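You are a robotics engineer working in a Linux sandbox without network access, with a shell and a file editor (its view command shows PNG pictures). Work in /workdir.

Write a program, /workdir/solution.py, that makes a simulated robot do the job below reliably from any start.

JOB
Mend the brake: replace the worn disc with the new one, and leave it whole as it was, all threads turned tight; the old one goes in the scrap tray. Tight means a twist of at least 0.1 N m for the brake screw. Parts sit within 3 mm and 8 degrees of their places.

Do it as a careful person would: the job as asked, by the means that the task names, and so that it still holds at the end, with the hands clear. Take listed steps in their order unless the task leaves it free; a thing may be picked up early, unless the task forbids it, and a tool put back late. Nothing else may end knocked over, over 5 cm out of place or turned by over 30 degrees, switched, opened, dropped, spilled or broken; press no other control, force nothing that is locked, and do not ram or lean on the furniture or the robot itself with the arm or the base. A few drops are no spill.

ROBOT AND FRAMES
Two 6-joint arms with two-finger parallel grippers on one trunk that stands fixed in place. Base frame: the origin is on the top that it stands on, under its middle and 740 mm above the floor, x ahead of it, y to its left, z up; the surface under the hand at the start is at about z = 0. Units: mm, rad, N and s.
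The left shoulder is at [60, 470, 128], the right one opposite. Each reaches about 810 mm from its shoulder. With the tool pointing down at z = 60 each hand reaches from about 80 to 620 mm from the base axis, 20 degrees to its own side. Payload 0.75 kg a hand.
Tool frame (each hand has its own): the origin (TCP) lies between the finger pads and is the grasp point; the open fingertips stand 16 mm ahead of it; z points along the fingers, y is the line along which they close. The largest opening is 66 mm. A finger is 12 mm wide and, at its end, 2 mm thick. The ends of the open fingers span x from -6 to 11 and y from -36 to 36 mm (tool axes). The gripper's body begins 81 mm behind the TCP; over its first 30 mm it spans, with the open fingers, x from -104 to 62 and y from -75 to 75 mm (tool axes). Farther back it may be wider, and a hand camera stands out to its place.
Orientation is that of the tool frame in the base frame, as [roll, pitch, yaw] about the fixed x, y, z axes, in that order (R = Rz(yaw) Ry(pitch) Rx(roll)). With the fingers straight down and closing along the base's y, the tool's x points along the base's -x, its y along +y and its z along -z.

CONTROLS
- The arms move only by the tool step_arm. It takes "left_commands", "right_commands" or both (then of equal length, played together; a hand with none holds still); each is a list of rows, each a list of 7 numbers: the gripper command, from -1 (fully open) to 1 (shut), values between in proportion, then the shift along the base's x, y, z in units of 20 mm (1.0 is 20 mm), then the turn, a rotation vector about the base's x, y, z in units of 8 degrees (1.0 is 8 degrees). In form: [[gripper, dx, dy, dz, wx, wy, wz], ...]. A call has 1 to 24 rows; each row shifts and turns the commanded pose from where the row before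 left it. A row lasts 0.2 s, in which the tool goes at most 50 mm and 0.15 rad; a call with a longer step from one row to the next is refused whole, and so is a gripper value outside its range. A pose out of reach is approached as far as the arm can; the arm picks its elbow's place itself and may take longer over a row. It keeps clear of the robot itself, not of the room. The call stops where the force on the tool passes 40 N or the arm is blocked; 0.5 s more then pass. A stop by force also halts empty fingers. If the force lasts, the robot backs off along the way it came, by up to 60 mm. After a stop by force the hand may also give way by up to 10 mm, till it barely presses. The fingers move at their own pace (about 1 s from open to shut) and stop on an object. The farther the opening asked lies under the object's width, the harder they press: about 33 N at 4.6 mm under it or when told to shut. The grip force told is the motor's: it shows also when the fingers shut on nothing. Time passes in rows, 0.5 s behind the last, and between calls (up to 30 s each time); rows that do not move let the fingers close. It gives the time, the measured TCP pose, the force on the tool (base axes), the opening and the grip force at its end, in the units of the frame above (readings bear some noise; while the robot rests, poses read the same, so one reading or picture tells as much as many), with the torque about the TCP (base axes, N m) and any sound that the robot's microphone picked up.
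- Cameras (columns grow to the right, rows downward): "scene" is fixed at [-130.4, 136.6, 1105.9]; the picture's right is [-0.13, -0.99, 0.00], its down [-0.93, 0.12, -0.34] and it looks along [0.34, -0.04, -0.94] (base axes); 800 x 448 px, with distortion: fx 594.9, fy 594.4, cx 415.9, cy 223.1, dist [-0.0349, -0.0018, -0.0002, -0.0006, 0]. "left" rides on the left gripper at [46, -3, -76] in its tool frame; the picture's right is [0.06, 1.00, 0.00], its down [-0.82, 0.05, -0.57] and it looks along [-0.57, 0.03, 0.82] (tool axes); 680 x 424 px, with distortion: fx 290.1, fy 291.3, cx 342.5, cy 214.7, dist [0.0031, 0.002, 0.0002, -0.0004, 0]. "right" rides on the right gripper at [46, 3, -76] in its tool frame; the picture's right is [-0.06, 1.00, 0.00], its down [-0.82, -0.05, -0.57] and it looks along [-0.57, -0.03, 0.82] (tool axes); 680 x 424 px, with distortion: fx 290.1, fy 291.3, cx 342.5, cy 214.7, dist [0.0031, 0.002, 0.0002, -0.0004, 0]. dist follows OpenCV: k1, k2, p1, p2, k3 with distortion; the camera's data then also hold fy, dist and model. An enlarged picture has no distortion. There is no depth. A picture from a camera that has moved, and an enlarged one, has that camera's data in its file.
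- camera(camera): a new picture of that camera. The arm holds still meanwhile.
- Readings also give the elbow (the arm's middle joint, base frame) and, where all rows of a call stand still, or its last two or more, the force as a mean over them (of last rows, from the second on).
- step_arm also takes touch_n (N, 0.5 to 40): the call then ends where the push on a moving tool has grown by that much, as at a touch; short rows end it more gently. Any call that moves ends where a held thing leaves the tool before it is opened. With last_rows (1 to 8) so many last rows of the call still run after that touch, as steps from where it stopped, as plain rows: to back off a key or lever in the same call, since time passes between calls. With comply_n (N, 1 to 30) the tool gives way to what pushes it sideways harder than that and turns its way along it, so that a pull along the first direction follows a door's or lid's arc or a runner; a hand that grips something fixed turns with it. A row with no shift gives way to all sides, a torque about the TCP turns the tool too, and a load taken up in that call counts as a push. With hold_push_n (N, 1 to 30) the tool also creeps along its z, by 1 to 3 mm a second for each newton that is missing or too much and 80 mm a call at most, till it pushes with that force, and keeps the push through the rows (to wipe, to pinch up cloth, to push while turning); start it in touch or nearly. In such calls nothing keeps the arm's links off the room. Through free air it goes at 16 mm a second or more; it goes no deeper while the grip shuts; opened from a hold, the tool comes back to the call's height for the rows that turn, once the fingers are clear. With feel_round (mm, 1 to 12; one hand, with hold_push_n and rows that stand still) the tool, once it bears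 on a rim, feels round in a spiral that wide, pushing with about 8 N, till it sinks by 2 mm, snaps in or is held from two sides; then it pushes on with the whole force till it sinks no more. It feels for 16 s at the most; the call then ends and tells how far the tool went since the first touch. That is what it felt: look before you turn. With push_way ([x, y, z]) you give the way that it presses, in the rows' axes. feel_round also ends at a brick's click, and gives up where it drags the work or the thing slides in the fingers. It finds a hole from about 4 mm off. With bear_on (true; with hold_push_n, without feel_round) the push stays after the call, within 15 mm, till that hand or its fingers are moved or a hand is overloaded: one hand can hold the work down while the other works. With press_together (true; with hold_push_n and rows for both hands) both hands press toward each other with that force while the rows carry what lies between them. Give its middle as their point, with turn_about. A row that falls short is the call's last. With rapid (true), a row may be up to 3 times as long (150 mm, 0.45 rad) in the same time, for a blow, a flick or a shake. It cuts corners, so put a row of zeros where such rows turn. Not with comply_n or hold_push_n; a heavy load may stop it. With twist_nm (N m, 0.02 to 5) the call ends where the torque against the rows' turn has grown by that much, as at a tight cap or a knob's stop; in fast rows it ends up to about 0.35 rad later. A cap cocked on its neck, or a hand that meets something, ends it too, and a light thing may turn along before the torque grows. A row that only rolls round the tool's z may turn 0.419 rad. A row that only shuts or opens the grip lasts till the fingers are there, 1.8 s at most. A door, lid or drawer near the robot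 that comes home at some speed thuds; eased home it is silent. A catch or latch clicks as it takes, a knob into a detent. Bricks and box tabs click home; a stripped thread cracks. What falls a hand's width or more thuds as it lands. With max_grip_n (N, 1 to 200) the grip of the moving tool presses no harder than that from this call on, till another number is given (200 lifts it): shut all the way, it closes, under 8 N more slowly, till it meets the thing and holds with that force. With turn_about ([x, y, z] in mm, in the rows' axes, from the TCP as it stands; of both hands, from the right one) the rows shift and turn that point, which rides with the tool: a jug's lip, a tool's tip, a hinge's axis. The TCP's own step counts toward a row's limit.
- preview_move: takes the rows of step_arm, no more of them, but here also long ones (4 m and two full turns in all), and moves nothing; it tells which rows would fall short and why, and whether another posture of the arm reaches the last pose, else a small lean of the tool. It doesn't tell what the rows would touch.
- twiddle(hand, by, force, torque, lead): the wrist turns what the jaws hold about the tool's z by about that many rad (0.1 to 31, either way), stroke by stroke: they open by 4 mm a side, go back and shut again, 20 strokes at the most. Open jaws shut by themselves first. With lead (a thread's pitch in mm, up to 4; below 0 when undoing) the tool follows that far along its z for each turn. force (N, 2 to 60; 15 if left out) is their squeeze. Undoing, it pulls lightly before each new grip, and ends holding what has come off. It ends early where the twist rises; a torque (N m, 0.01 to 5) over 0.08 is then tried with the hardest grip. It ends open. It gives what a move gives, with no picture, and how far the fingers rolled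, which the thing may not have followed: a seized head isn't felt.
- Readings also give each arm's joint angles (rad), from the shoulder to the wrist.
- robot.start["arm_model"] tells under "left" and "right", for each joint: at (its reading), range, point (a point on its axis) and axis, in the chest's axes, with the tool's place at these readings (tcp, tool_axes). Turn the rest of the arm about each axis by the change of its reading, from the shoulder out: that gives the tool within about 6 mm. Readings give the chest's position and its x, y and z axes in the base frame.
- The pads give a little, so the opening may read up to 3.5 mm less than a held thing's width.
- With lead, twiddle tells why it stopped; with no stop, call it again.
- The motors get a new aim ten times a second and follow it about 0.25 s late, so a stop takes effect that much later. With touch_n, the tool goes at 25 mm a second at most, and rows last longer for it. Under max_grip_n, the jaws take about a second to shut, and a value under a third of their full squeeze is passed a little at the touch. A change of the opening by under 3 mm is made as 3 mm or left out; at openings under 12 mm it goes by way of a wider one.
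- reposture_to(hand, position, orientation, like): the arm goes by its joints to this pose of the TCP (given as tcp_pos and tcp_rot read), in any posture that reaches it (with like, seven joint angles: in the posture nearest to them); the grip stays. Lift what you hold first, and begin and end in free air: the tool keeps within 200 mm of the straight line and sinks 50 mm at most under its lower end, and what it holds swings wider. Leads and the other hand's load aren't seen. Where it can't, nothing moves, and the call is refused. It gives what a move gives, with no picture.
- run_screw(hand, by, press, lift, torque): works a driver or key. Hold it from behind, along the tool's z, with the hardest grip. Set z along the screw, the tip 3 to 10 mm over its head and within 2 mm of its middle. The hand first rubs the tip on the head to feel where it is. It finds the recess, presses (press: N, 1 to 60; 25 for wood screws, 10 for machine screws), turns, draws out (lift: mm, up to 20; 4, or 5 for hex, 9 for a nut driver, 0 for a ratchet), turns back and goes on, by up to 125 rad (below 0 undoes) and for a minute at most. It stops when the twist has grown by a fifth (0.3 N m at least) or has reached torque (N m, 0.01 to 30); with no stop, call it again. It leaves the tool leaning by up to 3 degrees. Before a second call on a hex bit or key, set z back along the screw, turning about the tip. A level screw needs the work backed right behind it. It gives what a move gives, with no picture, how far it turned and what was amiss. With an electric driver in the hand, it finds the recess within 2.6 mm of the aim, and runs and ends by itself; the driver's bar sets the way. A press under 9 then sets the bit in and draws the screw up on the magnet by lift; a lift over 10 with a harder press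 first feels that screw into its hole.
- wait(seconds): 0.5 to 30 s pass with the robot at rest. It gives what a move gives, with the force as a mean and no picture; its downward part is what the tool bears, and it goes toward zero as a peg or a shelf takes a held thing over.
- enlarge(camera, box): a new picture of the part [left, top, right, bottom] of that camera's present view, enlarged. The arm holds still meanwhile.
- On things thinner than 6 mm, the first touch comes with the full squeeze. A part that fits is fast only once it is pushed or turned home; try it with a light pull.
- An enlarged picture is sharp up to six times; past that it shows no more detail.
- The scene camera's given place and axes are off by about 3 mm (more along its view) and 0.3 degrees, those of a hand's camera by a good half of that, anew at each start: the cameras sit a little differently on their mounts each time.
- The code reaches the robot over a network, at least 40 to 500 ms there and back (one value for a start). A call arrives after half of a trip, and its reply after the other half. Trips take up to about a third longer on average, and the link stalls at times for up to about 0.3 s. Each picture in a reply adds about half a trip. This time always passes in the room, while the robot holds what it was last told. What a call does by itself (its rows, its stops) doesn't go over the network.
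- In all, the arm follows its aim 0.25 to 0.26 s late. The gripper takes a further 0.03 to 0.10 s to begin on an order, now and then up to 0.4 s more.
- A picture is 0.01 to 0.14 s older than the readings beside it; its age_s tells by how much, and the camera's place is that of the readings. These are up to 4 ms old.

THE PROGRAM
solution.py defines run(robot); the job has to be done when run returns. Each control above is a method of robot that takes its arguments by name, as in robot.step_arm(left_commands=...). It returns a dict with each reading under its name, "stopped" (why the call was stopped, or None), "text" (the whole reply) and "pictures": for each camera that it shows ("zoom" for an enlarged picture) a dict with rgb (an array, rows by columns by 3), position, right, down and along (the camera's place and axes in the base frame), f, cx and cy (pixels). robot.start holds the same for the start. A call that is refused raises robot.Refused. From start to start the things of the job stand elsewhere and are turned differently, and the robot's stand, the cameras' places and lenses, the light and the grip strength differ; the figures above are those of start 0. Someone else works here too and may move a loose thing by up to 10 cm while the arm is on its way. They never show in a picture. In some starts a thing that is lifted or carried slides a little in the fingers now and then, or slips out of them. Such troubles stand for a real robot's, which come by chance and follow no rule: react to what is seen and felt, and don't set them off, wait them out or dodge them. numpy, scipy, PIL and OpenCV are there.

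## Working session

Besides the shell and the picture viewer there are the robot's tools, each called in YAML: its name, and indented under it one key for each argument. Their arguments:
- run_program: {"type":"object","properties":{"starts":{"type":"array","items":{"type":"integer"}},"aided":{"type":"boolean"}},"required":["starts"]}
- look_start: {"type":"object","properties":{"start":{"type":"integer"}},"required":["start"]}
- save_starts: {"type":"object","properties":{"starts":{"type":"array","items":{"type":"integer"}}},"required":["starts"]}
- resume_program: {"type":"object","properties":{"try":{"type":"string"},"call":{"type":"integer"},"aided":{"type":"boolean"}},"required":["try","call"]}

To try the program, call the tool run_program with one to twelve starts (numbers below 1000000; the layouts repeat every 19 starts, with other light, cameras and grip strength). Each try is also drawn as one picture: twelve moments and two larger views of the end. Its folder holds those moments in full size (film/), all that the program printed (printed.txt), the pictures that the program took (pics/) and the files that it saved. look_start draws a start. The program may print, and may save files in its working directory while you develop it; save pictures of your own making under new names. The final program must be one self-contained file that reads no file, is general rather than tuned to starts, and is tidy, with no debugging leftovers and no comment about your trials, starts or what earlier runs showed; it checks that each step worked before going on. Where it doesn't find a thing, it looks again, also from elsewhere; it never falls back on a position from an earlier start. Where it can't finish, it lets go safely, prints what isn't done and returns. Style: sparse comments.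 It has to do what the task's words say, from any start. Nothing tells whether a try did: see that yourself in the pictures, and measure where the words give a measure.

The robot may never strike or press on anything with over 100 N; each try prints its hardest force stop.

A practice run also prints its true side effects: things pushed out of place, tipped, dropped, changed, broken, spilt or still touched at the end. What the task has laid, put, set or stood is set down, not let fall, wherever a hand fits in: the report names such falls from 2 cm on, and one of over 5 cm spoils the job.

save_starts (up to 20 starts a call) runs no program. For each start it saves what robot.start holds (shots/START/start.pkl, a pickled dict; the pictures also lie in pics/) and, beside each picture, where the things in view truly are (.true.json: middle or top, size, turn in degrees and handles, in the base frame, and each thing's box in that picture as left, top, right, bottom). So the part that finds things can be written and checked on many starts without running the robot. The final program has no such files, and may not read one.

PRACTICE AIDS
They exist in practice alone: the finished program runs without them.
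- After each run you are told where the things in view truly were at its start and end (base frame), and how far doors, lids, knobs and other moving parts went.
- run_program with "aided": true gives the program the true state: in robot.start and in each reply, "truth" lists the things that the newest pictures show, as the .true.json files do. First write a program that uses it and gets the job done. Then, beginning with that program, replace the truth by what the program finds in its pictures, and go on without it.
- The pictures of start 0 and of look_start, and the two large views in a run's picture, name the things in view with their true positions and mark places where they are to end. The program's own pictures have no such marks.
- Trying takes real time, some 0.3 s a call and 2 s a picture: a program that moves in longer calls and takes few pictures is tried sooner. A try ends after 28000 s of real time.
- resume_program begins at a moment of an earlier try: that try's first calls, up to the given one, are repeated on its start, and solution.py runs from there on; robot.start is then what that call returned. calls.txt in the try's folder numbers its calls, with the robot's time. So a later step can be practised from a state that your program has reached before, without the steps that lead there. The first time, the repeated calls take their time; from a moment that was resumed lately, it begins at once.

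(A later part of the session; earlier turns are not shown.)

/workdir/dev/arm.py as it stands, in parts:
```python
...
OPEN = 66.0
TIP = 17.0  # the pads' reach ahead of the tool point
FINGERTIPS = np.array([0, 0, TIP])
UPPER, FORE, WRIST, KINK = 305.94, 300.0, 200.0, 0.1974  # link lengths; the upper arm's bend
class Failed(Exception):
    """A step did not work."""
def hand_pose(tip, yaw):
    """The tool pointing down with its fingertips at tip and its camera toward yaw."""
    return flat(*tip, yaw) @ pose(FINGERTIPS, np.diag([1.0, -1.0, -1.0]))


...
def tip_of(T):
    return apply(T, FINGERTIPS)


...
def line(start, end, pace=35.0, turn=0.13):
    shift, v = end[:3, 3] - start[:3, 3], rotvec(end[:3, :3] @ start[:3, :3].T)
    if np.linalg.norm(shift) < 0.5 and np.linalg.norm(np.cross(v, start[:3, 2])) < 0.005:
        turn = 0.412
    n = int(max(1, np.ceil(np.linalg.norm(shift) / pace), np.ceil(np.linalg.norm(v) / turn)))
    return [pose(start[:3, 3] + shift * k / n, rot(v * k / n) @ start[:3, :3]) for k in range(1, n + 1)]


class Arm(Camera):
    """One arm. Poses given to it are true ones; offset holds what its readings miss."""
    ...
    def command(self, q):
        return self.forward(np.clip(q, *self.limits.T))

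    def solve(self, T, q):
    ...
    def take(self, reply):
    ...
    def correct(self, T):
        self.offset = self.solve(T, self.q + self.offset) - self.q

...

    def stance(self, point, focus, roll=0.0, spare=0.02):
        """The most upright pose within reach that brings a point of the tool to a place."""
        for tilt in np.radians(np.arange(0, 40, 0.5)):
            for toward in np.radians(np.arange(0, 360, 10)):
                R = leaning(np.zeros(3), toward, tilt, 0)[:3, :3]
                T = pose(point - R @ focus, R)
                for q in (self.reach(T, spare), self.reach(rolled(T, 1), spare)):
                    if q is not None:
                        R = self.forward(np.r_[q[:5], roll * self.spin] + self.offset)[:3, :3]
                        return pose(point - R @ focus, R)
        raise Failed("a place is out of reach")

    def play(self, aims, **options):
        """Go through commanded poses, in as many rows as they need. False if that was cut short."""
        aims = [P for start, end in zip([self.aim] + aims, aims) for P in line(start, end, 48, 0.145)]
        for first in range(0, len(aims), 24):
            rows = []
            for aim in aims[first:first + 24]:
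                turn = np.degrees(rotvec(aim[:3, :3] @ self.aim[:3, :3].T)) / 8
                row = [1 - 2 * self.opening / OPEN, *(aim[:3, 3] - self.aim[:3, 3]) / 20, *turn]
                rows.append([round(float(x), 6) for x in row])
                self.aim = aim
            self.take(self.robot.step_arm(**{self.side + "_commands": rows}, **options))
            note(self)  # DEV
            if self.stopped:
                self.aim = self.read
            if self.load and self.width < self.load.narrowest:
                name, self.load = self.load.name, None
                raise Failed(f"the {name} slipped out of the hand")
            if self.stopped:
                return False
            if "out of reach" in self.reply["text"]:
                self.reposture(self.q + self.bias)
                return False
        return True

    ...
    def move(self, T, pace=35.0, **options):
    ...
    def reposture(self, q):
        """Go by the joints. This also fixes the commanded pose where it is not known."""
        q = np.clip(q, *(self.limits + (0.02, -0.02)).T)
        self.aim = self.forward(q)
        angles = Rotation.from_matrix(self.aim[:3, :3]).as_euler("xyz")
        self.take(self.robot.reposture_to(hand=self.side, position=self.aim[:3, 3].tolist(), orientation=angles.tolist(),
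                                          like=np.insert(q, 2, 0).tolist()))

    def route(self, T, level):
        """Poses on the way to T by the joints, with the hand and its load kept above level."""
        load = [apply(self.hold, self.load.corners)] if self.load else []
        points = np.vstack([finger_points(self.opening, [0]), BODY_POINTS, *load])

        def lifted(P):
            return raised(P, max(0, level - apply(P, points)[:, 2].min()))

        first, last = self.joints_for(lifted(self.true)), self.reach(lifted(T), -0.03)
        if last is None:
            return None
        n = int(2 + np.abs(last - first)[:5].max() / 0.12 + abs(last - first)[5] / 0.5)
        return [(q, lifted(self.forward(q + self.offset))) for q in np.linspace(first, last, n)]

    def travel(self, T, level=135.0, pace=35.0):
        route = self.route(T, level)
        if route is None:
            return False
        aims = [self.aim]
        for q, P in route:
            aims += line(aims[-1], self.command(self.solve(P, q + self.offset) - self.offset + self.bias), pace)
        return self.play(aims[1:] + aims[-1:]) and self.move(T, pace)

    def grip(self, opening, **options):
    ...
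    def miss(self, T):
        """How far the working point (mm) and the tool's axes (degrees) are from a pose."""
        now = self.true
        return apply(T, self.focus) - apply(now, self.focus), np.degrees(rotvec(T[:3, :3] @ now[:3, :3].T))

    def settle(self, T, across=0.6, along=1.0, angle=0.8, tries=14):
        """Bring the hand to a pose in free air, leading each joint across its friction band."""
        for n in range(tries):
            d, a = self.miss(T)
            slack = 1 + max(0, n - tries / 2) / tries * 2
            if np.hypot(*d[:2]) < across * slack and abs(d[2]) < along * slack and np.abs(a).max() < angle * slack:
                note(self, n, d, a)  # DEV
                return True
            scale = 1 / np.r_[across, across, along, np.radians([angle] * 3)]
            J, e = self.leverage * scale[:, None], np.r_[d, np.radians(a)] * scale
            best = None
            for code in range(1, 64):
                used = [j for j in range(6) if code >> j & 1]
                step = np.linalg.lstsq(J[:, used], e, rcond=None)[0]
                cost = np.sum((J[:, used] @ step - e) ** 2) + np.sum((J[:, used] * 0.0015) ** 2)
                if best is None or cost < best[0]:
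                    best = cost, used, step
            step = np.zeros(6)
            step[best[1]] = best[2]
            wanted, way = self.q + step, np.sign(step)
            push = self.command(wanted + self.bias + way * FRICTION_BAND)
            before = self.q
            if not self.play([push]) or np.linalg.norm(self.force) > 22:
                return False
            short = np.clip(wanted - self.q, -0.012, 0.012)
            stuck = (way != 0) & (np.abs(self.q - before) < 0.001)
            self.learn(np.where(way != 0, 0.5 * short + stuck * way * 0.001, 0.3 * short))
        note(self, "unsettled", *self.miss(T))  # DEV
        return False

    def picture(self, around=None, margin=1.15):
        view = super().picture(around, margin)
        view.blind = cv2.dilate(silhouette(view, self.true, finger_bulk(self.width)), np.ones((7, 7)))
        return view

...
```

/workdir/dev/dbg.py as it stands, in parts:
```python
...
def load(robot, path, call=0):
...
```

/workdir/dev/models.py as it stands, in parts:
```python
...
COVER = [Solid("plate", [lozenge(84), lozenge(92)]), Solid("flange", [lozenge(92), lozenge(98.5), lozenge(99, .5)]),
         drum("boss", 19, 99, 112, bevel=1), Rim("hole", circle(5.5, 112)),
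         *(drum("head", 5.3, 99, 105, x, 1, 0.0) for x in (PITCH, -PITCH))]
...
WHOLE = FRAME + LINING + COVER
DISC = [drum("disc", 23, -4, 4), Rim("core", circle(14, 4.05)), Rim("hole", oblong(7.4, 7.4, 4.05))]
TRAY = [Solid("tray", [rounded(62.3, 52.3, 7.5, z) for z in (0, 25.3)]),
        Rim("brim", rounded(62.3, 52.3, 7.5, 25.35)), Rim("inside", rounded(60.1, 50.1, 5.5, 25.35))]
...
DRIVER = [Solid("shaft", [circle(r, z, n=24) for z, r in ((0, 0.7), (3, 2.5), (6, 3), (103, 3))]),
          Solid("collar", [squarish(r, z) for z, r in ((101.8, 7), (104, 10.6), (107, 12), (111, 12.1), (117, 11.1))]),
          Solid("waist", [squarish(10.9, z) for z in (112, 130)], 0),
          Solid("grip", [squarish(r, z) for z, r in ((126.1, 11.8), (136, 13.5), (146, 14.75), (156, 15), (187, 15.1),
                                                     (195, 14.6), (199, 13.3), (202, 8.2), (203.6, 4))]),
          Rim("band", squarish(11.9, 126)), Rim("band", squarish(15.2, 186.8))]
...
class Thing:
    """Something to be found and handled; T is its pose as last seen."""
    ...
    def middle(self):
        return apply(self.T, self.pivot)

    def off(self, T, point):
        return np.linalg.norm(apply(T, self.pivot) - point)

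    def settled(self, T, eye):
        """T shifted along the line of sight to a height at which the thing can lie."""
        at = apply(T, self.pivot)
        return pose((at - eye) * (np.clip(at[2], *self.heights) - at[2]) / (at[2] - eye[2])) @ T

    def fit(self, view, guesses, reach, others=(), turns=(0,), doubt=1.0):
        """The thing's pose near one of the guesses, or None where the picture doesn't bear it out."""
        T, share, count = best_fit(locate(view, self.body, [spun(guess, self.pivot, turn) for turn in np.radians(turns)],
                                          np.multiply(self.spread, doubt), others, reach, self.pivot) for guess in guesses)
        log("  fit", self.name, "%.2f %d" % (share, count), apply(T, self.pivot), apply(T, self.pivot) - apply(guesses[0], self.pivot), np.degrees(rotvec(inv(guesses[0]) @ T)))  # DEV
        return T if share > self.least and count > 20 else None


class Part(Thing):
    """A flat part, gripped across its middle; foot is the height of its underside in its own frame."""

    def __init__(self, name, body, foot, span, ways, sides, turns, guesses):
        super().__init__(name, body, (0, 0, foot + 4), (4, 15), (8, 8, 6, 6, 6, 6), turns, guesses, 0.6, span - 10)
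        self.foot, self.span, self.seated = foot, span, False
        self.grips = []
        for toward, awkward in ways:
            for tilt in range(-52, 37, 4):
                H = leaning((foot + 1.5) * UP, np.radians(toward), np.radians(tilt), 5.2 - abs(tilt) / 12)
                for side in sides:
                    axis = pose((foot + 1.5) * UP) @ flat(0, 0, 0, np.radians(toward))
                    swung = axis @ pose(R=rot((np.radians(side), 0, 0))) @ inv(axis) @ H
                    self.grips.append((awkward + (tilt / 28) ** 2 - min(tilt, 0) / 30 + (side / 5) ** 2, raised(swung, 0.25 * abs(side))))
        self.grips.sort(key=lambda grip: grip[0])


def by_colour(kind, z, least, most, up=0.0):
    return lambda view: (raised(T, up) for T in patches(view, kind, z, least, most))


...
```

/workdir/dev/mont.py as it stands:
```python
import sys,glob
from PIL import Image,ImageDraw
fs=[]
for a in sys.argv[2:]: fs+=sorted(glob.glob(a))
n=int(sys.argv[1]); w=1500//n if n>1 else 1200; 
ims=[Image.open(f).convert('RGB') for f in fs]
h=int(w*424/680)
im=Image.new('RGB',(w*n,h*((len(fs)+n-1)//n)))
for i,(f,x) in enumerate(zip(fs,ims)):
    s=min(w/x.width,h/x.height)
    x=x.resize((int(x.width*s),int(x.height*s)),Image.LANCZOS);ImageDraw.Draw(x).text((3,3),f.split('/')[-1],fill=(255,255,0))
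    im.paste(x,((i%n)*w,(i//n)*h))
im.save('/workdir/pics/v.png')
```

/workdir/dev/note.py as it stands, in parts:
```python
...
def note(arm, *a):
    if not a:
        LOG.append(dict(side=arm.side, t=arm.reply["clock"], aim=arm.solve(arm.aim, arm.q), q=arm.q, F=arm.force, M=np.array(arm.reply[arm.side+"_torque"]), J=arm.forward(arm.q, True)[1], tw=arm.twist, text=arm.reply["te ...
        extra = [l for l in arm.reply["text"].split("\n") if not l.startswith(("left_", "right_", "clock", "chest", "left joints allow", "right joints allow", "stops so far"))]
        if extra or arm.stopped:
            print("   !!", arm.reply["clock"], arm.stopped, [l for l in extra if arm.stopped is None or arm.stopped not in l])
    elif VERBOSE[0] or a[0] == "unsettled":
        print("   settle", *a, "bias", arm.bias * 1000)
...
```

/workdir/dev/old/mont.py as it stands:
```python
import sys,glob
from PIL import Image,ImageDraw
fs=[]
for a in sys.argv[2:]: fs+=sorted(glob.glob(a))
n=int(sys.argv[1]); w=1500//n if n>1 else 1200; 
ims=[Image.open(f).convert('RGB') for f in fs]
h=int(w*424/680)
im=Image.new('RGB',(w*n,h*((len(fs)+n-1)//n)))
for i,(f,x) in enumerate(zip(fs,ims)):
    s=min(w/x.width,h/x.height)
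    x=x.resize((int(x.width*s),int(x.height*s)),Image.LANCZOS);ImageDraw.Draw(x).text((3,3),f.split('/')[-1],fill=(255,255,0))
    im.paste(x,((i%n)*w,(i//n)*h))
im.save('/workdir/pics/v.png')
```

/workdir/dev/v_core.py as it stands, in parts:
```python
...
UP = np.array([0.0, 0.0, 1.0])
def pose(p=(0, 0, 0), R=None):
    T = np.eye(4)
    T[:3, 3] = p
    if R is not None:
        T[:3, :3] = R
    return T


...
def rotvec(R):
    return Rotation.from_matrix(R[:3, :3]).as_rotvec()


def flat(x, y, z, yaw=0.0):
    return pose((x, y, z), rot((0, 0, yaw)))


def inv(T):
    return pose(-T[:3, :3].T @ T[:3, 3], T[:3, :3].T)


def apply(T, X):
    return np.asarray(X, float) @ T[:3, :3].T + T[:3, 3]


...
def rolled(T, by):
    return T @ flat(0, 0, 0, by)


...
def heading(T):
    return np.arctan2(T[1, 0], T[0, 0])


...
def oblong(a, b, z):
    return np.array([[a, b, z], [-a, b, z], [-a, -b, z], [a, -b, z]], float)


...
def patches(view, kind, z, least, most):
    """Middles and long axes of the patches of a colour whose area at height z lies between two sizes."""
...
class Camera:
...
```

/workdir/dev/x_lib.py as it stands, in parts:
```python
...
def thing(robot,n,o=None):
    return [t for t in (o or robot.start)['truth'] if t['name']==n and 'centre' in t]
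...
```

```bash
cd /workdir; grep -E "driver|pick" runs/051_start15/log.txt | cut -c1-150 | head -24; cat runs/054_start9/log.txt | cut -c1-170 | head -90
```

```text
  fit driver 0.85 115 [  22.17 -276.29   35.81] [ 3.87 16.8  11.81] [-178.29   19.33   -3.65]
driver [  18.23 -281.66   25.  ] 163.6160023349116 87.61204277165275
pick right [  0. -30.] 32.5 6.408587988004848
  driver 0.84 93 1 [-115.71    5.16   75.56   34.22    4.68   70.97] roll 4 w 66.0 40.7
  driver 0.84 109 1 [-116.46    0.49   43.29   33.54    0.67   43.02] roll 3 w 31.9 43.4
  driver 0.92 125 1 [-116.67    0.09   11.53   33.32   -0.14   13.43] roll 5 w 25.6 48.6
  driver 0.80 109 1 [-114.98   -0.42   15.35   34.9     0.35    9.44] roll 0 w 25.6 56.9
  driver 0.61 38 21 [-40.77   3.43 255.17 -25.62  -2.96 106.08] roll -5 w 49.9 66.2
  driver 0.61 57 21 [ 14.29   7.32 215.54   1.46   2.64  66.16] roll 10 w 49.9 68.8
  driver 0.59 86 21 [  0.06  -0.25 163.79  -0.92  -0.92  13.8 ] roll -5 w 42.0 73.1
  driver 0.69 85 21 [  0.03   0.65 136.37   4.85   2.22 -13.55] roll 3 w 42.0 80.9
  driver 0.69 56 15 [  3.01  -0.19 134.69  -1.07   2.44 -15.23] roll -3 w 26.8 84.9
  driver 0.93 218 9 [  6.56   0.17 137.28  -3.72  -0.4  -12.37] roll 40 w 26.8 100.5
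  driver 0.89 152 1 [  6.59   0.4  136.12  -3.2   -0.45 -13.56] roll 1 w 26.8 102.8
  driver 0.88 149 1 [  3.62   1.38 135.78  -3.01  -0.46 -14.06] roll -0 w 26.7 117.7
  driver 0.91 154 1 [  3.74   1.79 135.65  -3.07  -0.49 -14.18] roll -0 w 26.7 133.3
  driver 0.87 145 1 [ -0.63   1.36 135.93  -2.93  -0.45 -14.04] roll -0 w 26.6 146.0
  driver 0.92 158 1 [  1.91   1.57 134.97  -2.91  -0.47 -14.94] roll -0 w 26.6 161.8
  driver 0.95 204 3 [  0.55   2.89 134.82  -3.15  -0.55 -15.1 ] roll -2 w 26.2 185.6
  driver 0.89 151 1 [  2.01   2.98 134.86  -3.45  -0.57 -15.  ] roll 1 w 26.2 187.5
  driver 0.89 150 1 [ -1.67   2.26 134.74  -3.15  -0.48 -15.23] roll 0 w 26.2 200.4
  driver 0.88 176 3 [ -0.11   2.43 135.51  -3.77  -0.55 -14.41] roll -1 w 26.1 218.9
  driver 0.90 45 1 [ -1.9    2.13 135.19  -3.63   0.15 -14.79] roll 0 w 26.1 220.9
  driver 0.92 48 1 [ -0.27   2.04 135.4   -3.24   0.42 -14.56] roll -0 w 26.1 237.6
plan new disc 0.33 left lean 16 cam [-0.94  0.19  0.28] [170.77 -13.77  80.  ]
  fit new disc 1.00 133 [ 85.42 199.95  10.6 ] [-0.41  5.07 -0.44] [-1.21 -0.09 -0.53]
  fit new disc 1.00 224 [ 85.12 200.12  11.32] [-0.29  0.17  0.72] [ 0.41 -0.1   0.09]
take new disc [ 0.71 -1.83  0.38] [-1.06 -0.75  0.36] [-1.   2.9  1.2] 578.1
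   gripped 44.8 [ 0.44 -1.65  0.77] [-1.1  -0.91  0.36] [-1.84  3.13  1.74]
  fit new disc 1.00 232 [ 84.55 202.32  51.82] [0.43 1.6  0.52] [ 0.27 -0.41 -1.09]
  fit new disc 0.98 154 [169.43 -16.73 127.7 ] [ 0.05  0.06 -0.02] [ 0.46  0.15 -1.63]
  fit motor 0.87 144 [169.79 -12.94  91.49] [-0.98  0.83  1.49] [ 0.16 -1.55 -0.21]
  fit new disc 1.00 166 [172.09 -15.44  98.23] [ 0.02 -0.03 -0.05] [ 0.17 -0.35  1.88]
  fit motor 0.86 194 [171.21 -12.26  89.01] [ 0.45  1.52 -0.99] [-0.13  1.26 -0.11]
hover [  0.21  -0.32 -12.42] [-0.51 -0.74  0.39] 604.5
   sunk [ 0.09 -0.54 -0.32] [-1.75 -1.01  0.34] [0.4 3.2 0.5]
  fit new disc 0.98 154 [170.76 -13.35  80.33] [0.01 0.   0.01] [-0.03 -0.11  0.23]
  fit motor 0.86 245 [170.7  -13.72  89.9 ] [-0.07  0.05 -0.1 ] [0.04 0.14 0.04]
   seen [-0.03 -0.52 -0.43] [-1.9  -0.79  0.15] [0.4 3.2 0.5]
  fit new disc 1.00 166 [170.44 -13.37  93.67] [-0.02  0.01  0.06] [-0.08  0.38  0.09]
  fit motor 0.90 215 [170.7  -13.53  89.48] [-0.07  0.24 -0.52] [ 0.03 -0.01  0.08]
hover [  0.21  -0.12 -12.64] [-0.21 -0.48  0.12] 611.4
   sunk [ 0.   -0.31 -0.74] [-1.38 -0.89 -0.01] [-0.3  2.9  3.3]
  fit new disc 0.98 153 [170.81 -13.56  80.67] [-0.02 -0.   -0.07] [-0.01 -0.37 -0.08]
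  fit motor 0.83 237 [170.69 -13.93  90.42] [-0.08 -0.16  0.42] [ 0.03  0.02 -0.08]
   seen [-0.08 -0.49 -0.25] [-1.66 -0.61  0.  ] [-0.3  2.9  3.3]
  fit new disc 1.00 166 [169.75 -12.58  91.56] [0.02 0.01 0.12] [-0.4   0.44  0.12]
  fit motor 0.88 210 [170.65 -13.6   89.57] [-0.12  0.18 -0.43] [-0.05  0.1  -0.05]
hover [  0.07   0.07 -12.54] [ 0.24 -0.12 -0.01] 617.3
   sunk [-0.24 -0.54 -0.82] [-0.99 -0.5  -0.03] [-1.8  5.9  1.8]
  fit new disc 0.98 154 [171.06 -13.32  80.7 ] [ 0.01 -0.02 -0.12] [ 0.36 -0.41 -0.17]
  fit motor 0.84 238 [170.95 -13.72  90.5 ] [0.18 0.05 0.5 ] [-0.01 -0.09  0.01]
   seen [-0.06 -0.49 -0.2 ] [-1.47 -0.58  0.16] [-1.8  5.9  1.8]
  fit new disc 1.00 163 [170.32 -13.18  91.8 ] [-0.02  0.01  0.02] [-0.02  0.3  -0.  ]
  fit motor 0.87 209 [170.55 -14.1   89.09] [-0.22 -0.33 -0.91] [-0.03  0.14  0.09]
hover [  1.48  -0.08 -12.49] [-0.39 -0.74  0.07] 633.6
   sunk [-0.09 -0.66 -1.18] [-1.62 -0.96 -0.  ] [-1.4  1.4  4. ]
  fit new disc 0.98 152 [170.94 -13.21  81.14] [ 0.02  0.02 -0.04] [ 0.11 -0.27  0.04]
  fit motor 0.84 241 [170.84 -13.65  90.75] [0.07 0.12 0.75] [ 0.1  -0.1  -0.15]
   seen [-0.04 -0.54 -0.39] [-1.75 -0.86 -0.18] [-1.4  1.4  4. ]
  fit motor 0.84 344 [171.43 -13.89  88.99] [ 0.66 -0.11 -1.01] [ 0.09 -0.03  0.3 ]
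[('new d', [171.0, -13.0, 80.0], -129.0, 0), ('press', [153.0, 230.0, 13.0], -129.0, 0), ('green', [153.0, 230.0, 27.0], -130.0, 0), ('brake', [175.0, 256.0, 21.0], 128.0
plan cover 0.54 left lean 8 cam [-0.64 -0.75  0.15] [170.77 -13.77  88.  ]
  fit cover 0.88 120 [156.89 231.58  11.74] [3.09 0.03 2.06] [-0.24 -1.32 -0.16]
  fit cover 0.97 177 [155.94 231.65  12.68] [-0.95  0.07  0.95] [ 0.04  0.25 -0.08]
take cover [ 0.64 -0.23 -0.6 ] [-0.57 -0.25  0.22] [-1.5  2.3  0.5] 651.3
   gripped 49.8 [ 0.35 -0.88 -0.56] [-0.85 -0.24  0.24] [-1.78  2.18  0.2 ]
  fit cover 0.97 174 [153.67 234.46  51.06] [-0.86  0.27  0.19] [-0.07  0.02  0.13]
  fit cover 0.96 167 [171.85 -15.37 135.47] [ 0.01  0.06 -0.15] [0.14 0.05 0.06]
  fit motor 1.00 65 [171.08 -16.14  89.08] [ 0.31 -2.37 -0.92] [-0.26 -1.59  0.16]
  fit cover 0.58 118 [169.47 -20.85 108.  ] [ 0.04 -1.48 -0.65] [-1.84 -6.75  3.46]
  fit cover 1.00 218 [170.48 -17.96 109.76] [1.05 1.4  1.11] [  0.61 -17.58   0.75]
  fit motor 0.99 108 [170.72 -12.56  91.06] [-0.04  1.22  1.06] [-0.18 -0.01  0.04]
hover [ -0.85   4.74 -19.09] [0.55 0.25 0.27] 677.8
   sunk [ 0.32  8.36 -1.16] [-1.39 -0.46  0.76] [-2.5  1.4  5.2]
  fit cover 0.23 45 [171.54 -23.21  86.03] [ 1.06 -0.98 -3.13] [-0.53  0.89  2.58]
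  fit cover 0.38 80 [165.21 -33.88  94.48] [ -5.27 -11.65   5.32] [ 6.97  1.79 -0.5 ]
```

```bash
cd /workdir; ls runs/054_start9/pics/*.png | tail -22 | tr '\n' ' '; python dev/mont.py 3 $(ls runs/054_start9/pics/*zoom.png | tail -16 | head -9)
```

```text
runs/054_start9/pics/365_zoom.png runs/054_start9/pics/367_zoom.png runs/054_start9/pics/377_zoom.png runs/054_start9/pics/380_zoom.png runs/054_start9/pics/387_zoom.png runs/054_start9/pics/399_zoom.png runs/054_start9/pics/401_zoom.png runs/054_start9/pics/405_zoom.png runs/054_start9/pics/407_zoom.png runs/054_start9/pics/410_zoom.png runs/054_start9/pics/412_zoom.png runs/054_start9/pics/427_zoom.png runs/054_start9/pics/430_zoom.png runs/054_start9/pics/433_zoom.png runs/054_start9/pics/435_zoom.png runs/054_start9/pics/443_zoom.png runs/054_start9/pics/446_zoom.png runs/054_start9/pics/451_zoom.png runs/054_start9/pics/465_zoom.png 
```

View /workdir/pics/v.png

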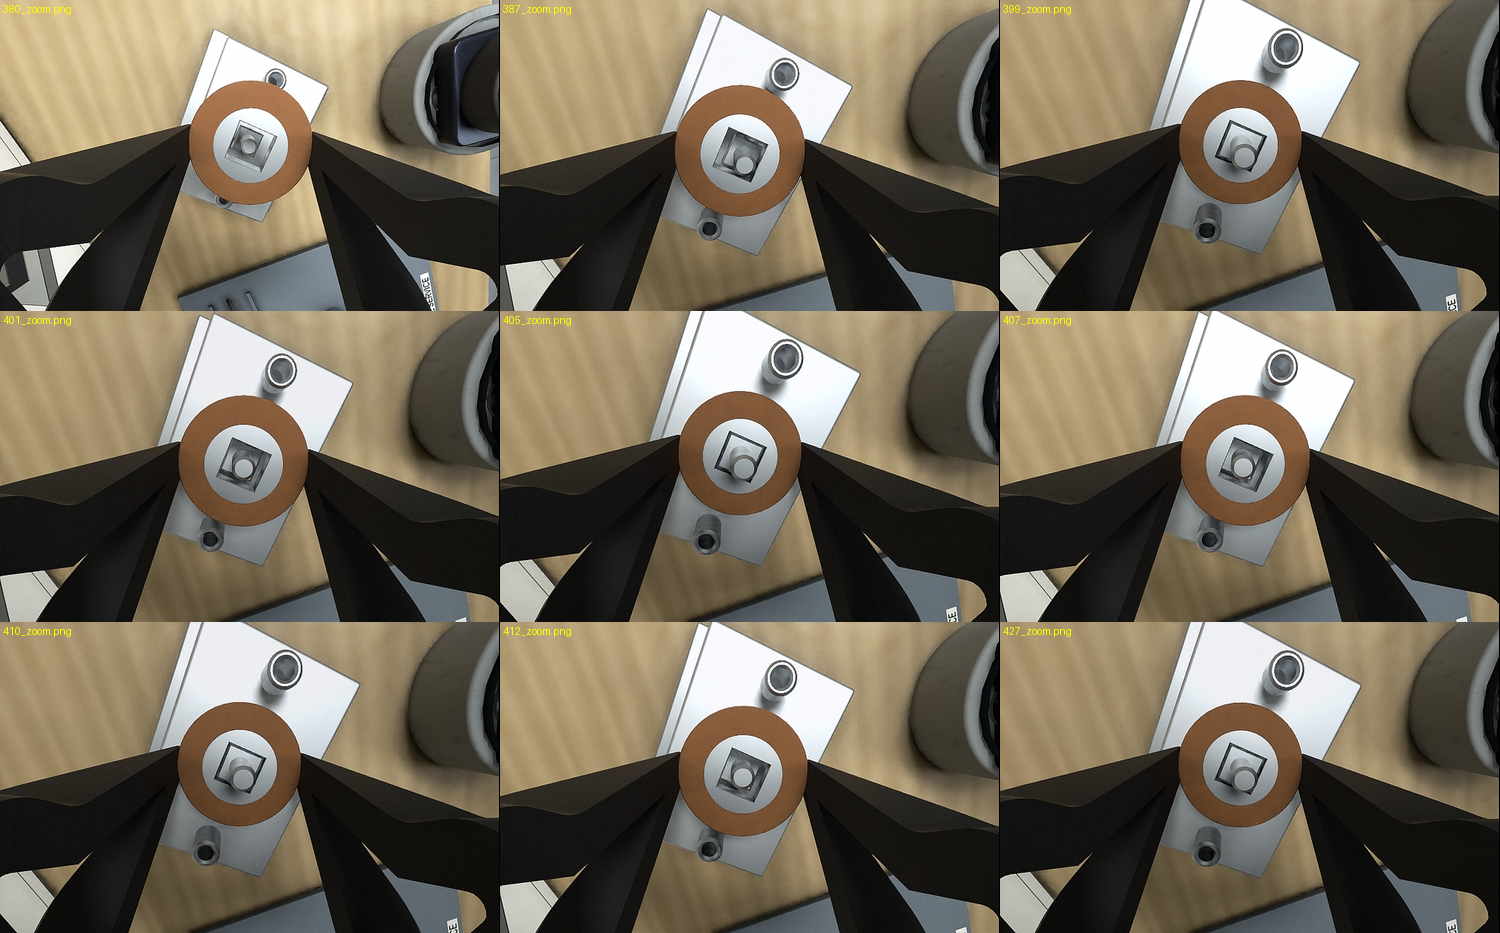

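```bash
cd /workdir; grep -vE "fit motor|   up" runs/051_start15/log.txt | cut -c1-150 | tail -62; grep -E "!!|Failed|Error" runs/051_start15/printed.txt | cut -c1-220 | tail; grep -E "driver|laid" runs/051_start9/log.txt | tail -9 | cut -c1-150
```

```text
hover tip [-0.45  0.3  10.13] lean 0.4 135.6 [  0.28 -26.63   2.4    0.04  -8.1    0.21]
   touch [0.09 0.85 3.12] [-1.   8.6  5. ]
TURNED tip [ 0.92 -2.89  4.2 ] F [-0.7  8.4 15.6] tw 0.11 q6 2.89 w 26.6 False 141.4
      truth ([194.0, -8.0, 98.0], -79.0, 0)
  driver 0.87 145 1 [ -0.63   1.36 135.93  -2.93  -0.45 -14.04] roll -0 w 26.6 146.0
hover tip [-0.52 -0.31  7.95] lean 0.6 150.2 [  0.13 -25.33   0.39   0.22  -9.33  -5.14]
   touch [ 0.55 -1.1   1.29] [-1.8  8.5  3.6]
TURNED tip [-0.1   1.28  0.9 ] F [-1.   5.9 19.2] tw 0.09 q6 2.89 w 26.6 False 156.0
      truth ([194.0, -8.0, 99.0], -140.0, 0)
  driver 0.92 158 1 [  1.91   1.57 134.97  -2.91  -0.47 -14.94] roll -0 w 26.6 161.8
hover tip [ 0.45 -0.5   7.41] lean 0.9 163.4 [ -0.03 -22.99  -4.93   1.16  -6.53  -3.74]
   touch [ 0.46 -1.43  2.36] [-2.4  9.4  4.1]
TURNED tip [ 1.28 -1.26  1.7 ] F [ 0.   7.6 16.2] tw 0.10 q6 2.89 w 26.2 False 169.2
      truth ([194.0, -8.0, 100.0], 130.0, 0)
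RISE [0.02 0.03 3.81] 0.78 25 ([194.0, -8.0, 100.0], 130.0, 0) 179.6
  driver 0.95 204 3 [  0.55   2.89 134.82  -3.15  -0.55 -15.1 ] roll -2 w 26.2 185.6
  driver 0.89 151 1 [  2.01   2.98 134.86  -3.45  -0.57 -15.  ] roll 1 w 26.2 187.5
hover tip [-0.82 -0.07  6.01] lean 0.1 189.8 [  0.05 -24.14  -4.99   0.53  -6.19  -3.32]
   touch [-0.74  0.33  2.45] [ 1.  -1.3 11.2]
TURNED tip [-0.18 -1.89  2.41] F [0.  7.4 9.5] tw 0.13 q6 2.89 w 26.2 False 195.8
      truth ([193.0, -8.0, 100.0], 101.0, 0)
  driver 0.89 150 1 [ -1.67   2.26 134.74  -3.15  -0.48 -15.23] roll 0 w 26.2 200.4
hover tip [-0.04  0.02  7.61] lean 0.5 205.5 [  0.32 -26.16   0.89  -0.03  -8.26  -1.68]
   touch [ 0.1  -0.12  1.16] [-1.1  3.5  4.5]
TURNED tip [-0.36  0.41  0.27] F [ 1.7 -3.  20.8] tw 0.12 q6 2.89 w 26.2 False 211.3
      truth ([194.0, -8.0, 100.0], 35.0, 0)
  driver 0.88 176 3 [ -0.11   2.43 135.51  -3.77  -0.55 -14.41] roll -1 w 26.1 218.9
  driver 0.90 45 1 [ -1.9    2.13 135.19  -3.63   0.15 -14.79] roll 0 w 26.1 220.9
hover tip [1.99 1.68 8.  ] lean 3.6 227.2 [  0.28 -21.32  -3.38   2.73  -8.84  -1.99]
   touch [-0.09 -0.   -0.79] [ 0.  -0.7  6.2]
TURNED tip [-0.    1.16 -0.99] F [ 1.   0.8 14.1] tw 0.07 q6 2.89 w 26.1 False 233.0
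      truth ([153.0, 46.0, 97.0], 38.0, 0)
  driver 0.92 48 1 [ -0.27   2.04 135.4   -3.24   0.42 -14.56] roll -0 w 26.1 237.6
hover tip [ 0.27 -0.66  6.51] lean 3.9 240.0 [  0.28 -17.73  -5.24   1.11  -4.05  -0.83]
   touch [ 0.41  0.21 -0.13] [-0.4  3.1  4.6]
TURNED tip [ 0.51  0.03 -0.64] F [ 1.1  4.7 15.7] tw 0.08 q6 2.89 w 25.9 False 246.0
      truth ([153.0, 46.0, 97.0], -52.0, 0)
  driver 0.94 45 1 [ -1.58   2.15 134.8   -2.68   0.14 -15.19] roll 0 w 25.9 250.6
hover tip [-0.47  0.25  7.21] lean 3.6 252.1 [  0.26 -17.46  -6.84   0.58  -3.53   2.18]
   touch [-0.52  1.35  0.23] [-0.3  2.6  8. ]
TURNED tip [ 0.26  0.57 -0.2 ] F [ 0.7  2.5 13.6] tw 0.10 q6 2.88 w 25.9 False 257.9
      truth ([153.0, 46.0, 98.0], -142.0, 0)
  driver 0.90 43 1 [ -2.89   2.05 133.55  -2.02   0.02 -16.43] roll 0 w 25.9 262.6
hover tip [0.42 0.14 7.95] lean 3.6 265.0 [  0.14 -17.64  -7.68   1.54  -5.69  -0.27]
   touch [ 0.35 -0.18  3.21] [-1.2  4.9 11.2]
TURNED tip [-0.3   0.74  0.95] F [ 2.8 -1.4 14.5] tw 0.05 q6 2.88 w 25.9 False 270.8
      truth ([153.0, 46.0, 99.0], 128.0, 0)
  driver 0.91 43 1 [ -3.63   1.94 132.08  -1.16   0.11 -17.89] roll 0 w 25.9 275.5
hover tip [-0.05  0.43  7.75] lean 3.5 276.9 [  0.01 -17.53  -8.57   1.94  -5.62   0.98]
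   touch [-0.57  1.33  2.46] [-0.1  7.7  7.1]
TURNED tip [0.08 3.35 2.16] F [ 3.  -1.1 20.3] tw 0.09 q6 2.89 w 25.8 False 282.7
      truth ([153.0, 46.0, 100.0], 36.0, 0)
RISE [-0.1  -0.08  3.75] 0.77 23 ([153.0, 46.0, 100.0], 36.0, 0) 292.6
  driver 0.88 181 3 [  0.49   2.15 133.89  -3.67  -0.5  -16.03] roll -2 w 25.6 298.6
  driver 0.92 48 1 [ -0.53   1.76 134.78  -3.95   0.44 -15.18] roll 1 w 25.6 300.7
hover tip [0.04 0.41 8.56] lean 4.1 303.1 [  0.05 -17.53  -7.64   1.6   -5.6    1.  ]
   touch [ 0.16 -0.55 -0.87] [-0.5  3.8  4.3]
TURNED tip [ 0.07 -0.38 -1.48] F [ 2.8 -3.5 19.6] tw 0.11 q6 2.89 w 25.6 False 308.9
      truth ([153.0, 46.0, 100.0], -57.0, 0)
  driver 0.94 44 2 [ -2.76   2.06 132.76  -0.57  -0.22 -17.21] roll 9 w 25.6 313.6
hover tip [-0.67  0.54  8.1 ] lean 4.1 318.1 [  0.24 -19.32  -6.21   2.16  -7.77   1.55]
   touch [-1.06  1.51  1.11] [-2.1  7.6  4.1]
   !! 323.2 stopped in row 15 (left hand): the held thing left the tool; the commanded pose is now the measured one []
    raise Failed(f"the {name} slipped out of the hand")
<run_path>.Failed: the driver slipped out of the hand
  driver 0.93 75 1 [ -1.47  -2.38 130.33  -2.66   0.51 -19.64] roll -1 w 23.0 356.1
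  driver 0.95 74 1 [ -2.72  -2.58 130.39  -2.29   0.55 -19.57] roll 0 w 23.0 369.1
  driver 0.95 76 1 [ -2.52  -2.49 130.15  -2.26   0.53 -19.82] roll -0 w 23.0 382.2
  driver 0.99 70 2 [ -4.52  -2.65 126.23   0.01   0.48 -23.67] roll 0 w 23.0 406.2
  driver 1.00 61 1 [-114.2    -3.33   76.86   35.71   -0.96   72.39] roll 3 w 47.6 413.2
  driver 0.95 63 1 [-114.17    0.01   40.9    35.78   -0.45   36.91] roll 6 w 37.7 414.9
  driver 0.92 135 1 [-116.95    0.18    3.91   32.9    -0.08   10.6 ] roll 4 w 25.8 419.1
  laid [0.37 1.   1.41] [0.13 0.13 0.03] [-0.4  0.   9.6]
  driver 0.94 117 1 [-118.48    3.9    49.82   31.47    3.08   53.26] roll 8 w 35.7 447.9
```

```bash
cd /workdir; mkdir -p dev/old/c7; cp dev/{arm,bench,screws,parts,models,v_core}.py dev/old/c7/
python - <<'EOF'
import re
def sub(path, old, new, count=1):
    s = open(path).read()
    assert old in s, (path, old)
    open(path, 'w').write(s.replace(old, new, count))

A = 'dev/arm.py'
sub(A, '''        for first in range(0, len(aims), 24):
            rows = []
            for aim in aims[first:first + 24]:
                turn = np.degrees(rotvec(aim[:3, :3] @ self.aim[:3, :3].T)) / 8
                row = [1 - 2 * self.opening / OPEN, *(aim[:3, 3] - self.aim[:3, 3]) / 20, *turn]
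                rows.append([round(float(x), 6) for x in row])
                self.aim = aim
            self.take(self.robot.step_arm(**{self.side + "_commands": rows}, **options))
            note(self)  # DEV
            if self.stopped:
                self.aim = self.read
            if self.load and self.width < self.load.narrowest:
                name, self.load = self.load.name, None
                raise Failed(f"the {name} slipped out of the hand")
            if self.stopped:
                return False
''', '''        for first in range(0, len(aims), 24):
            rows, last = [], self.aim
            for aim in aims[first:first + 24]:
                turn = np.degrees(rotvec(aim[:3, :3] @ last[:3, :3].T)) / 8
                row = [1 - 2 * self.opening / OPEN, *(aim[:3, 3] - last[:3, 3]) / 20, *turn]
                rows.append([round(float(x), 6) for x in row])
                last = aim
            self.take(self.robot.step_arm(**{self.side + "_commands": rows}, **options))
            note(self)  # DEV
            self.aim = self.read if self.stopped else last
            if self.load and (self.width < self.load.narrowest or "left the tool" in (self.stopped or "")):
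                lost, self.load = self.load, None
                lost.T = self.true @ self.hold
                raise Failed(f"the {lost.name} slipped out of the hand")
            if self.stopped and not options:
                raise Failed(self.stopped)
            if self.stopped:
                return False
''')
sub(A, '''    def travel(self, T, level=135.0, pace=35.0):
        route = self.route(T, level)
        if route is None:
            return False
        aims = [self.aim]
        for q, P in route:
            aims += line(aims[-1], self.command(self.solve(P, q + self.offset) - self.offset + self.bias), pace)
        return self.play(aims[1:] + aims[-1:]) and self.move(T, pace)
''', '''    def travel(self, T, level=135.0, pace=35.0):
        for _ in range(3):
            aims, route = [self.aim], self.route(T, level)
            for q, P in route:
                aims += line(aims[-1], self.command(self.solve(P, q + self.offset) - self.offset + self.bias), pace)
            if self.play(aims[1:] + aims[-1:]) or np.linalg.norm(self.tip - tip_of(route[-1][1])) < 25:
                return self.move(T, pace)
        raise Failed("the arm does not get through")
''')
sub(A, '''        if last is None:
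            return None
''', '''        if last is None:
            raise Failed("a place is out of reach")
''')
sub(A, '''        for n in range(tries):
            d, a = self.miss(T)
''', '''        bias = self.bias
        for n in range(tries):
            d, a = self.miss(T)
''')
sub(A, '''            if not self.play([push]) or np.linalg.norm(self.force) > 22:
                return False
''', '''            if not self.play([push]) or np.linalg.norm(self.force) > 22:
                break
''')
sub(A, '''        note(self, "unsettled", *self.miss(T))  # DEV
        return False
''', '''        note(self, "unsettled", *self.miss(T))  # DEV
        self.bias = (bias + self.bias) / 2
        return False
''')
sub(A, "def stance(self, point, focus, roll=0.0, spare=0.02):", "def stance(self, point, focus, roll=0.0, spare=0.01):")
sub(A, "TIP = 17.0  # the pads' reach ahead of the tool point\n", "TIP, PAD = 17.0, 3.4  # the middle of the pads' ends, along the tool's z and x\n")

M = 'dev/models.py'
sub(M, "def __init__(self, name, body, foot, span, ways, sides, turns, guesses):", "def __init__(self, name, body, foot, span, ways, tilts, sides, turns, guesses):")
sub(M, "for tilt in range(-52, 37, 4):", "for tilt in tilts:")
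EOF
cat > dev/bench.py <<'EOF'


# ---------------------------------------------------------------- finding things

WORKSPACE = 460.0  # the things of the job lie within this distance of the trunk
LOOKOUTS = [(270, 230, 0), (270, 40, 0), (220, 330, 90), (140, 330, 150), (250, 150, -60)]  # x, outward, camera's azimuth
STEADY = (0.15, 0.15, 0.02, 0.03, 0.03, 0.08)  # what is left of the motor's spread after a short move


class Bench:
    """The arms, the cameras and what is known of the things on the table."""

    def __init__(self, robot):
        self.robot = robot
        self.arms = [Arm(robot, side) for side in ("left", "right")]
        self.scene = Camera(robot, "scene")
        self.motor = Thing("motor", WHOLE, (0, 0, 90), (90, 90), (8, 8, 8, 3, 3, 4), range(0, 180, 7), self.motor_guesses, 0.65)
        self.driver = Thing("driver", DRIVER, (0, 0, 150), (15, 25), (8, 8, 8, 4, 4, 6), (0, -3, 3, -6, 6, -10, 10),
                            driver_guesses, 0.45, 12)
        self.tray = Thing("tray", TRAY, (0, 0, 25), (25, 25), (8, 8, 6, 2, 2, 6), range(0, 180, 7),
                          by_colour("red", 18, 4000, 30000), 0.5)
        self.worn, self.new = (Part(name, DISC, -4, 46, [(a, 0) for a in range(0, 360, 10)], range(-52, 37, 4), [0],
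                                    range(0, 90, 10), by_colour(colour, 12, 450, 3000, 10))
                               for name, colour in (("worn disc", "dark"), ("new disc", "orange")))
        self.cover = Part("cover", COVER, 84, 50, [(a + b, (a / 25) ** 2) for a in range(-28, 29, 7) for b in (0, 180)],
                          range(0, 37, 4), [0, -4, 4], range(0, 180, 7), by_colour("green", 25, 900, 7000, -84))
        self.worn.seated = self.cover.seated = True
        self.rack = None  # where the driver belongs, while it is away
        self.refuge = None  # where the part in the hand can be set down

    def motor_guesses(self, view):
        if self.cover.seated:
            return patches(view, "green", 103, 900, 7000)
        return [pose((x, y, 0)) @ self.motor.T for x in range(-90, 91, 30) for y in range(-90, 91, 30)]

    def spot(self, thing, camera, view):
        """Look closer at whatever may be the thing in a wide view."""
        last = np.array([150.0, 0, 0]) if thing.T is None else thing.middle
        guesses = sorted((T for T in thing.guesses(view) if thing.off(T, 0) < WORKSPACE), key=lambda T: thing.off(T, last))
        for _ in range(6):
            if not guesses:
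                break
            place = apply(guesses[0], thing.pivot)
            here = [T for T in guesses if thing.off(T, place) < 40]
            guesses = [T for T in guesses if thing.off(T, place) >= 40]
            close = camera.picture(np.vstack([apply(T, thing.corners) for T in here]), 1.3)
            T = thing.fit(close, [T for T in thing.guesses(close) if thing.off(T, place) < 40] or here, 16, turns=thing.turns)
            if T is not None:
                if thing is not self.driver and thing.T is not None and T[:3, 0] @ thing.T[:3, 0] < 0:
                    T = rolled(T, np.pi)
                thing.T = thing.settled(T, close.T[:3, 3])
                return True
        return False

    def lookouts(self):
        yield self.scene
        for x, out, azimuth in LOOKOUTS:
            for arm in self.arms:
                side = np.sign(arm.rest[1, 3])
                T = hand_pose((x, side * out, 250), side * np.radians(azimuth))
                if not arm.load and arm.reach(T) is not None:
                    self.go(arm, T, 200)
                    yield arm

    def find(self, *things):
        """Search with the fixed camera first, then with the hands' cameras from several places."""
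        for camera in self.lookouts():
            view = camera.picture()
            things = [thing for thing in things if not self.spot(thing, camera, view)]
            if not things:
                return
        raise Failed("not found: " + ", ".join(thing.name for thing in things))

    def other(self, arm):
        return self.arms[arm is self.arms[0]]

    def holder(self, thing):
        return next((arm for arm in self.arms if arm.load is thing), None)

    def park(self, *arms):
        for arm in arms:
            if np.linalg.norm(arm.tip - tip_of(arm.rest)) > 40:
                arm.travel(arm.rest)

    def go(self, arm, T, level=135.0):
        """Travel with the other arm out of the way."""
        self.park(self.other(arm))
        arm.travel(T, level)

    def align(self, arm, view, reach, others=()):
        """Correct an arm's readings by how its camera sees the motor."""
        M = self.motor.T
        for reach in (reach, reach + 21):
            T = self.motor.fit(view, [M], reach, others, (0, -4, 4, -8, 8) if reach > 20 else (0,), 1.0 if reach > 5 else STEADY)
            if T is not None:
                arm.correct(M @ inv(T) @ arm.true)
                view.T = arm.eye
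                return view
        raise Failed("the motor is not where it was")

    def sight(self, arm, reach):
        marks = apply(self.motor.T, np.vstack([oblong(60, 50, 12), oblong(45, 31, 100)]))
        return self.align(arm, arm.picture(marks, 1.05 + reach / 60), reach)

    def find_motor(self):
        """Find the motor; if it stands somewhere new, let both hands see it there."""
        before = self.motor.T
        self.find(self.motor)
        if before is not None and self.motor.off(before, self.motor.middle) < 8:
            self.motor.T = before
            return False
        self.motor.T = flat(*self.motor.middle[:2], 0, heading(self.motor.T))
        for arm in self.arms:
            for roll in (0.0, 1.2, -1.2) * (arm.load is None):
                self.go(arm, arm.stance(self.motor.middle + 22 * UP, np.array([0, 0, 110]), roll, 0.06))
                with suppress(Failed):
                    self.sight(arm, 25)
                    break
        self.park(*self.arms)
        return True

    def survey(self):
        for arm in self.arms:
            arm.reposture(arm.reach(arm.rest))
        if all(self.find_motor() for _ in range(4)):
            raise Failed("the motor keeps moving")
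        self.find(self.driver, self.new, self.tray)
EOF
sed -i '1i from contextlib import suppress\n' dev/v_core.py; head -5 dev/v_core.py
```

```text
from contextlib import suppress

import cv2
import numpy as np
from scipy.spatial import ConvexHull
```

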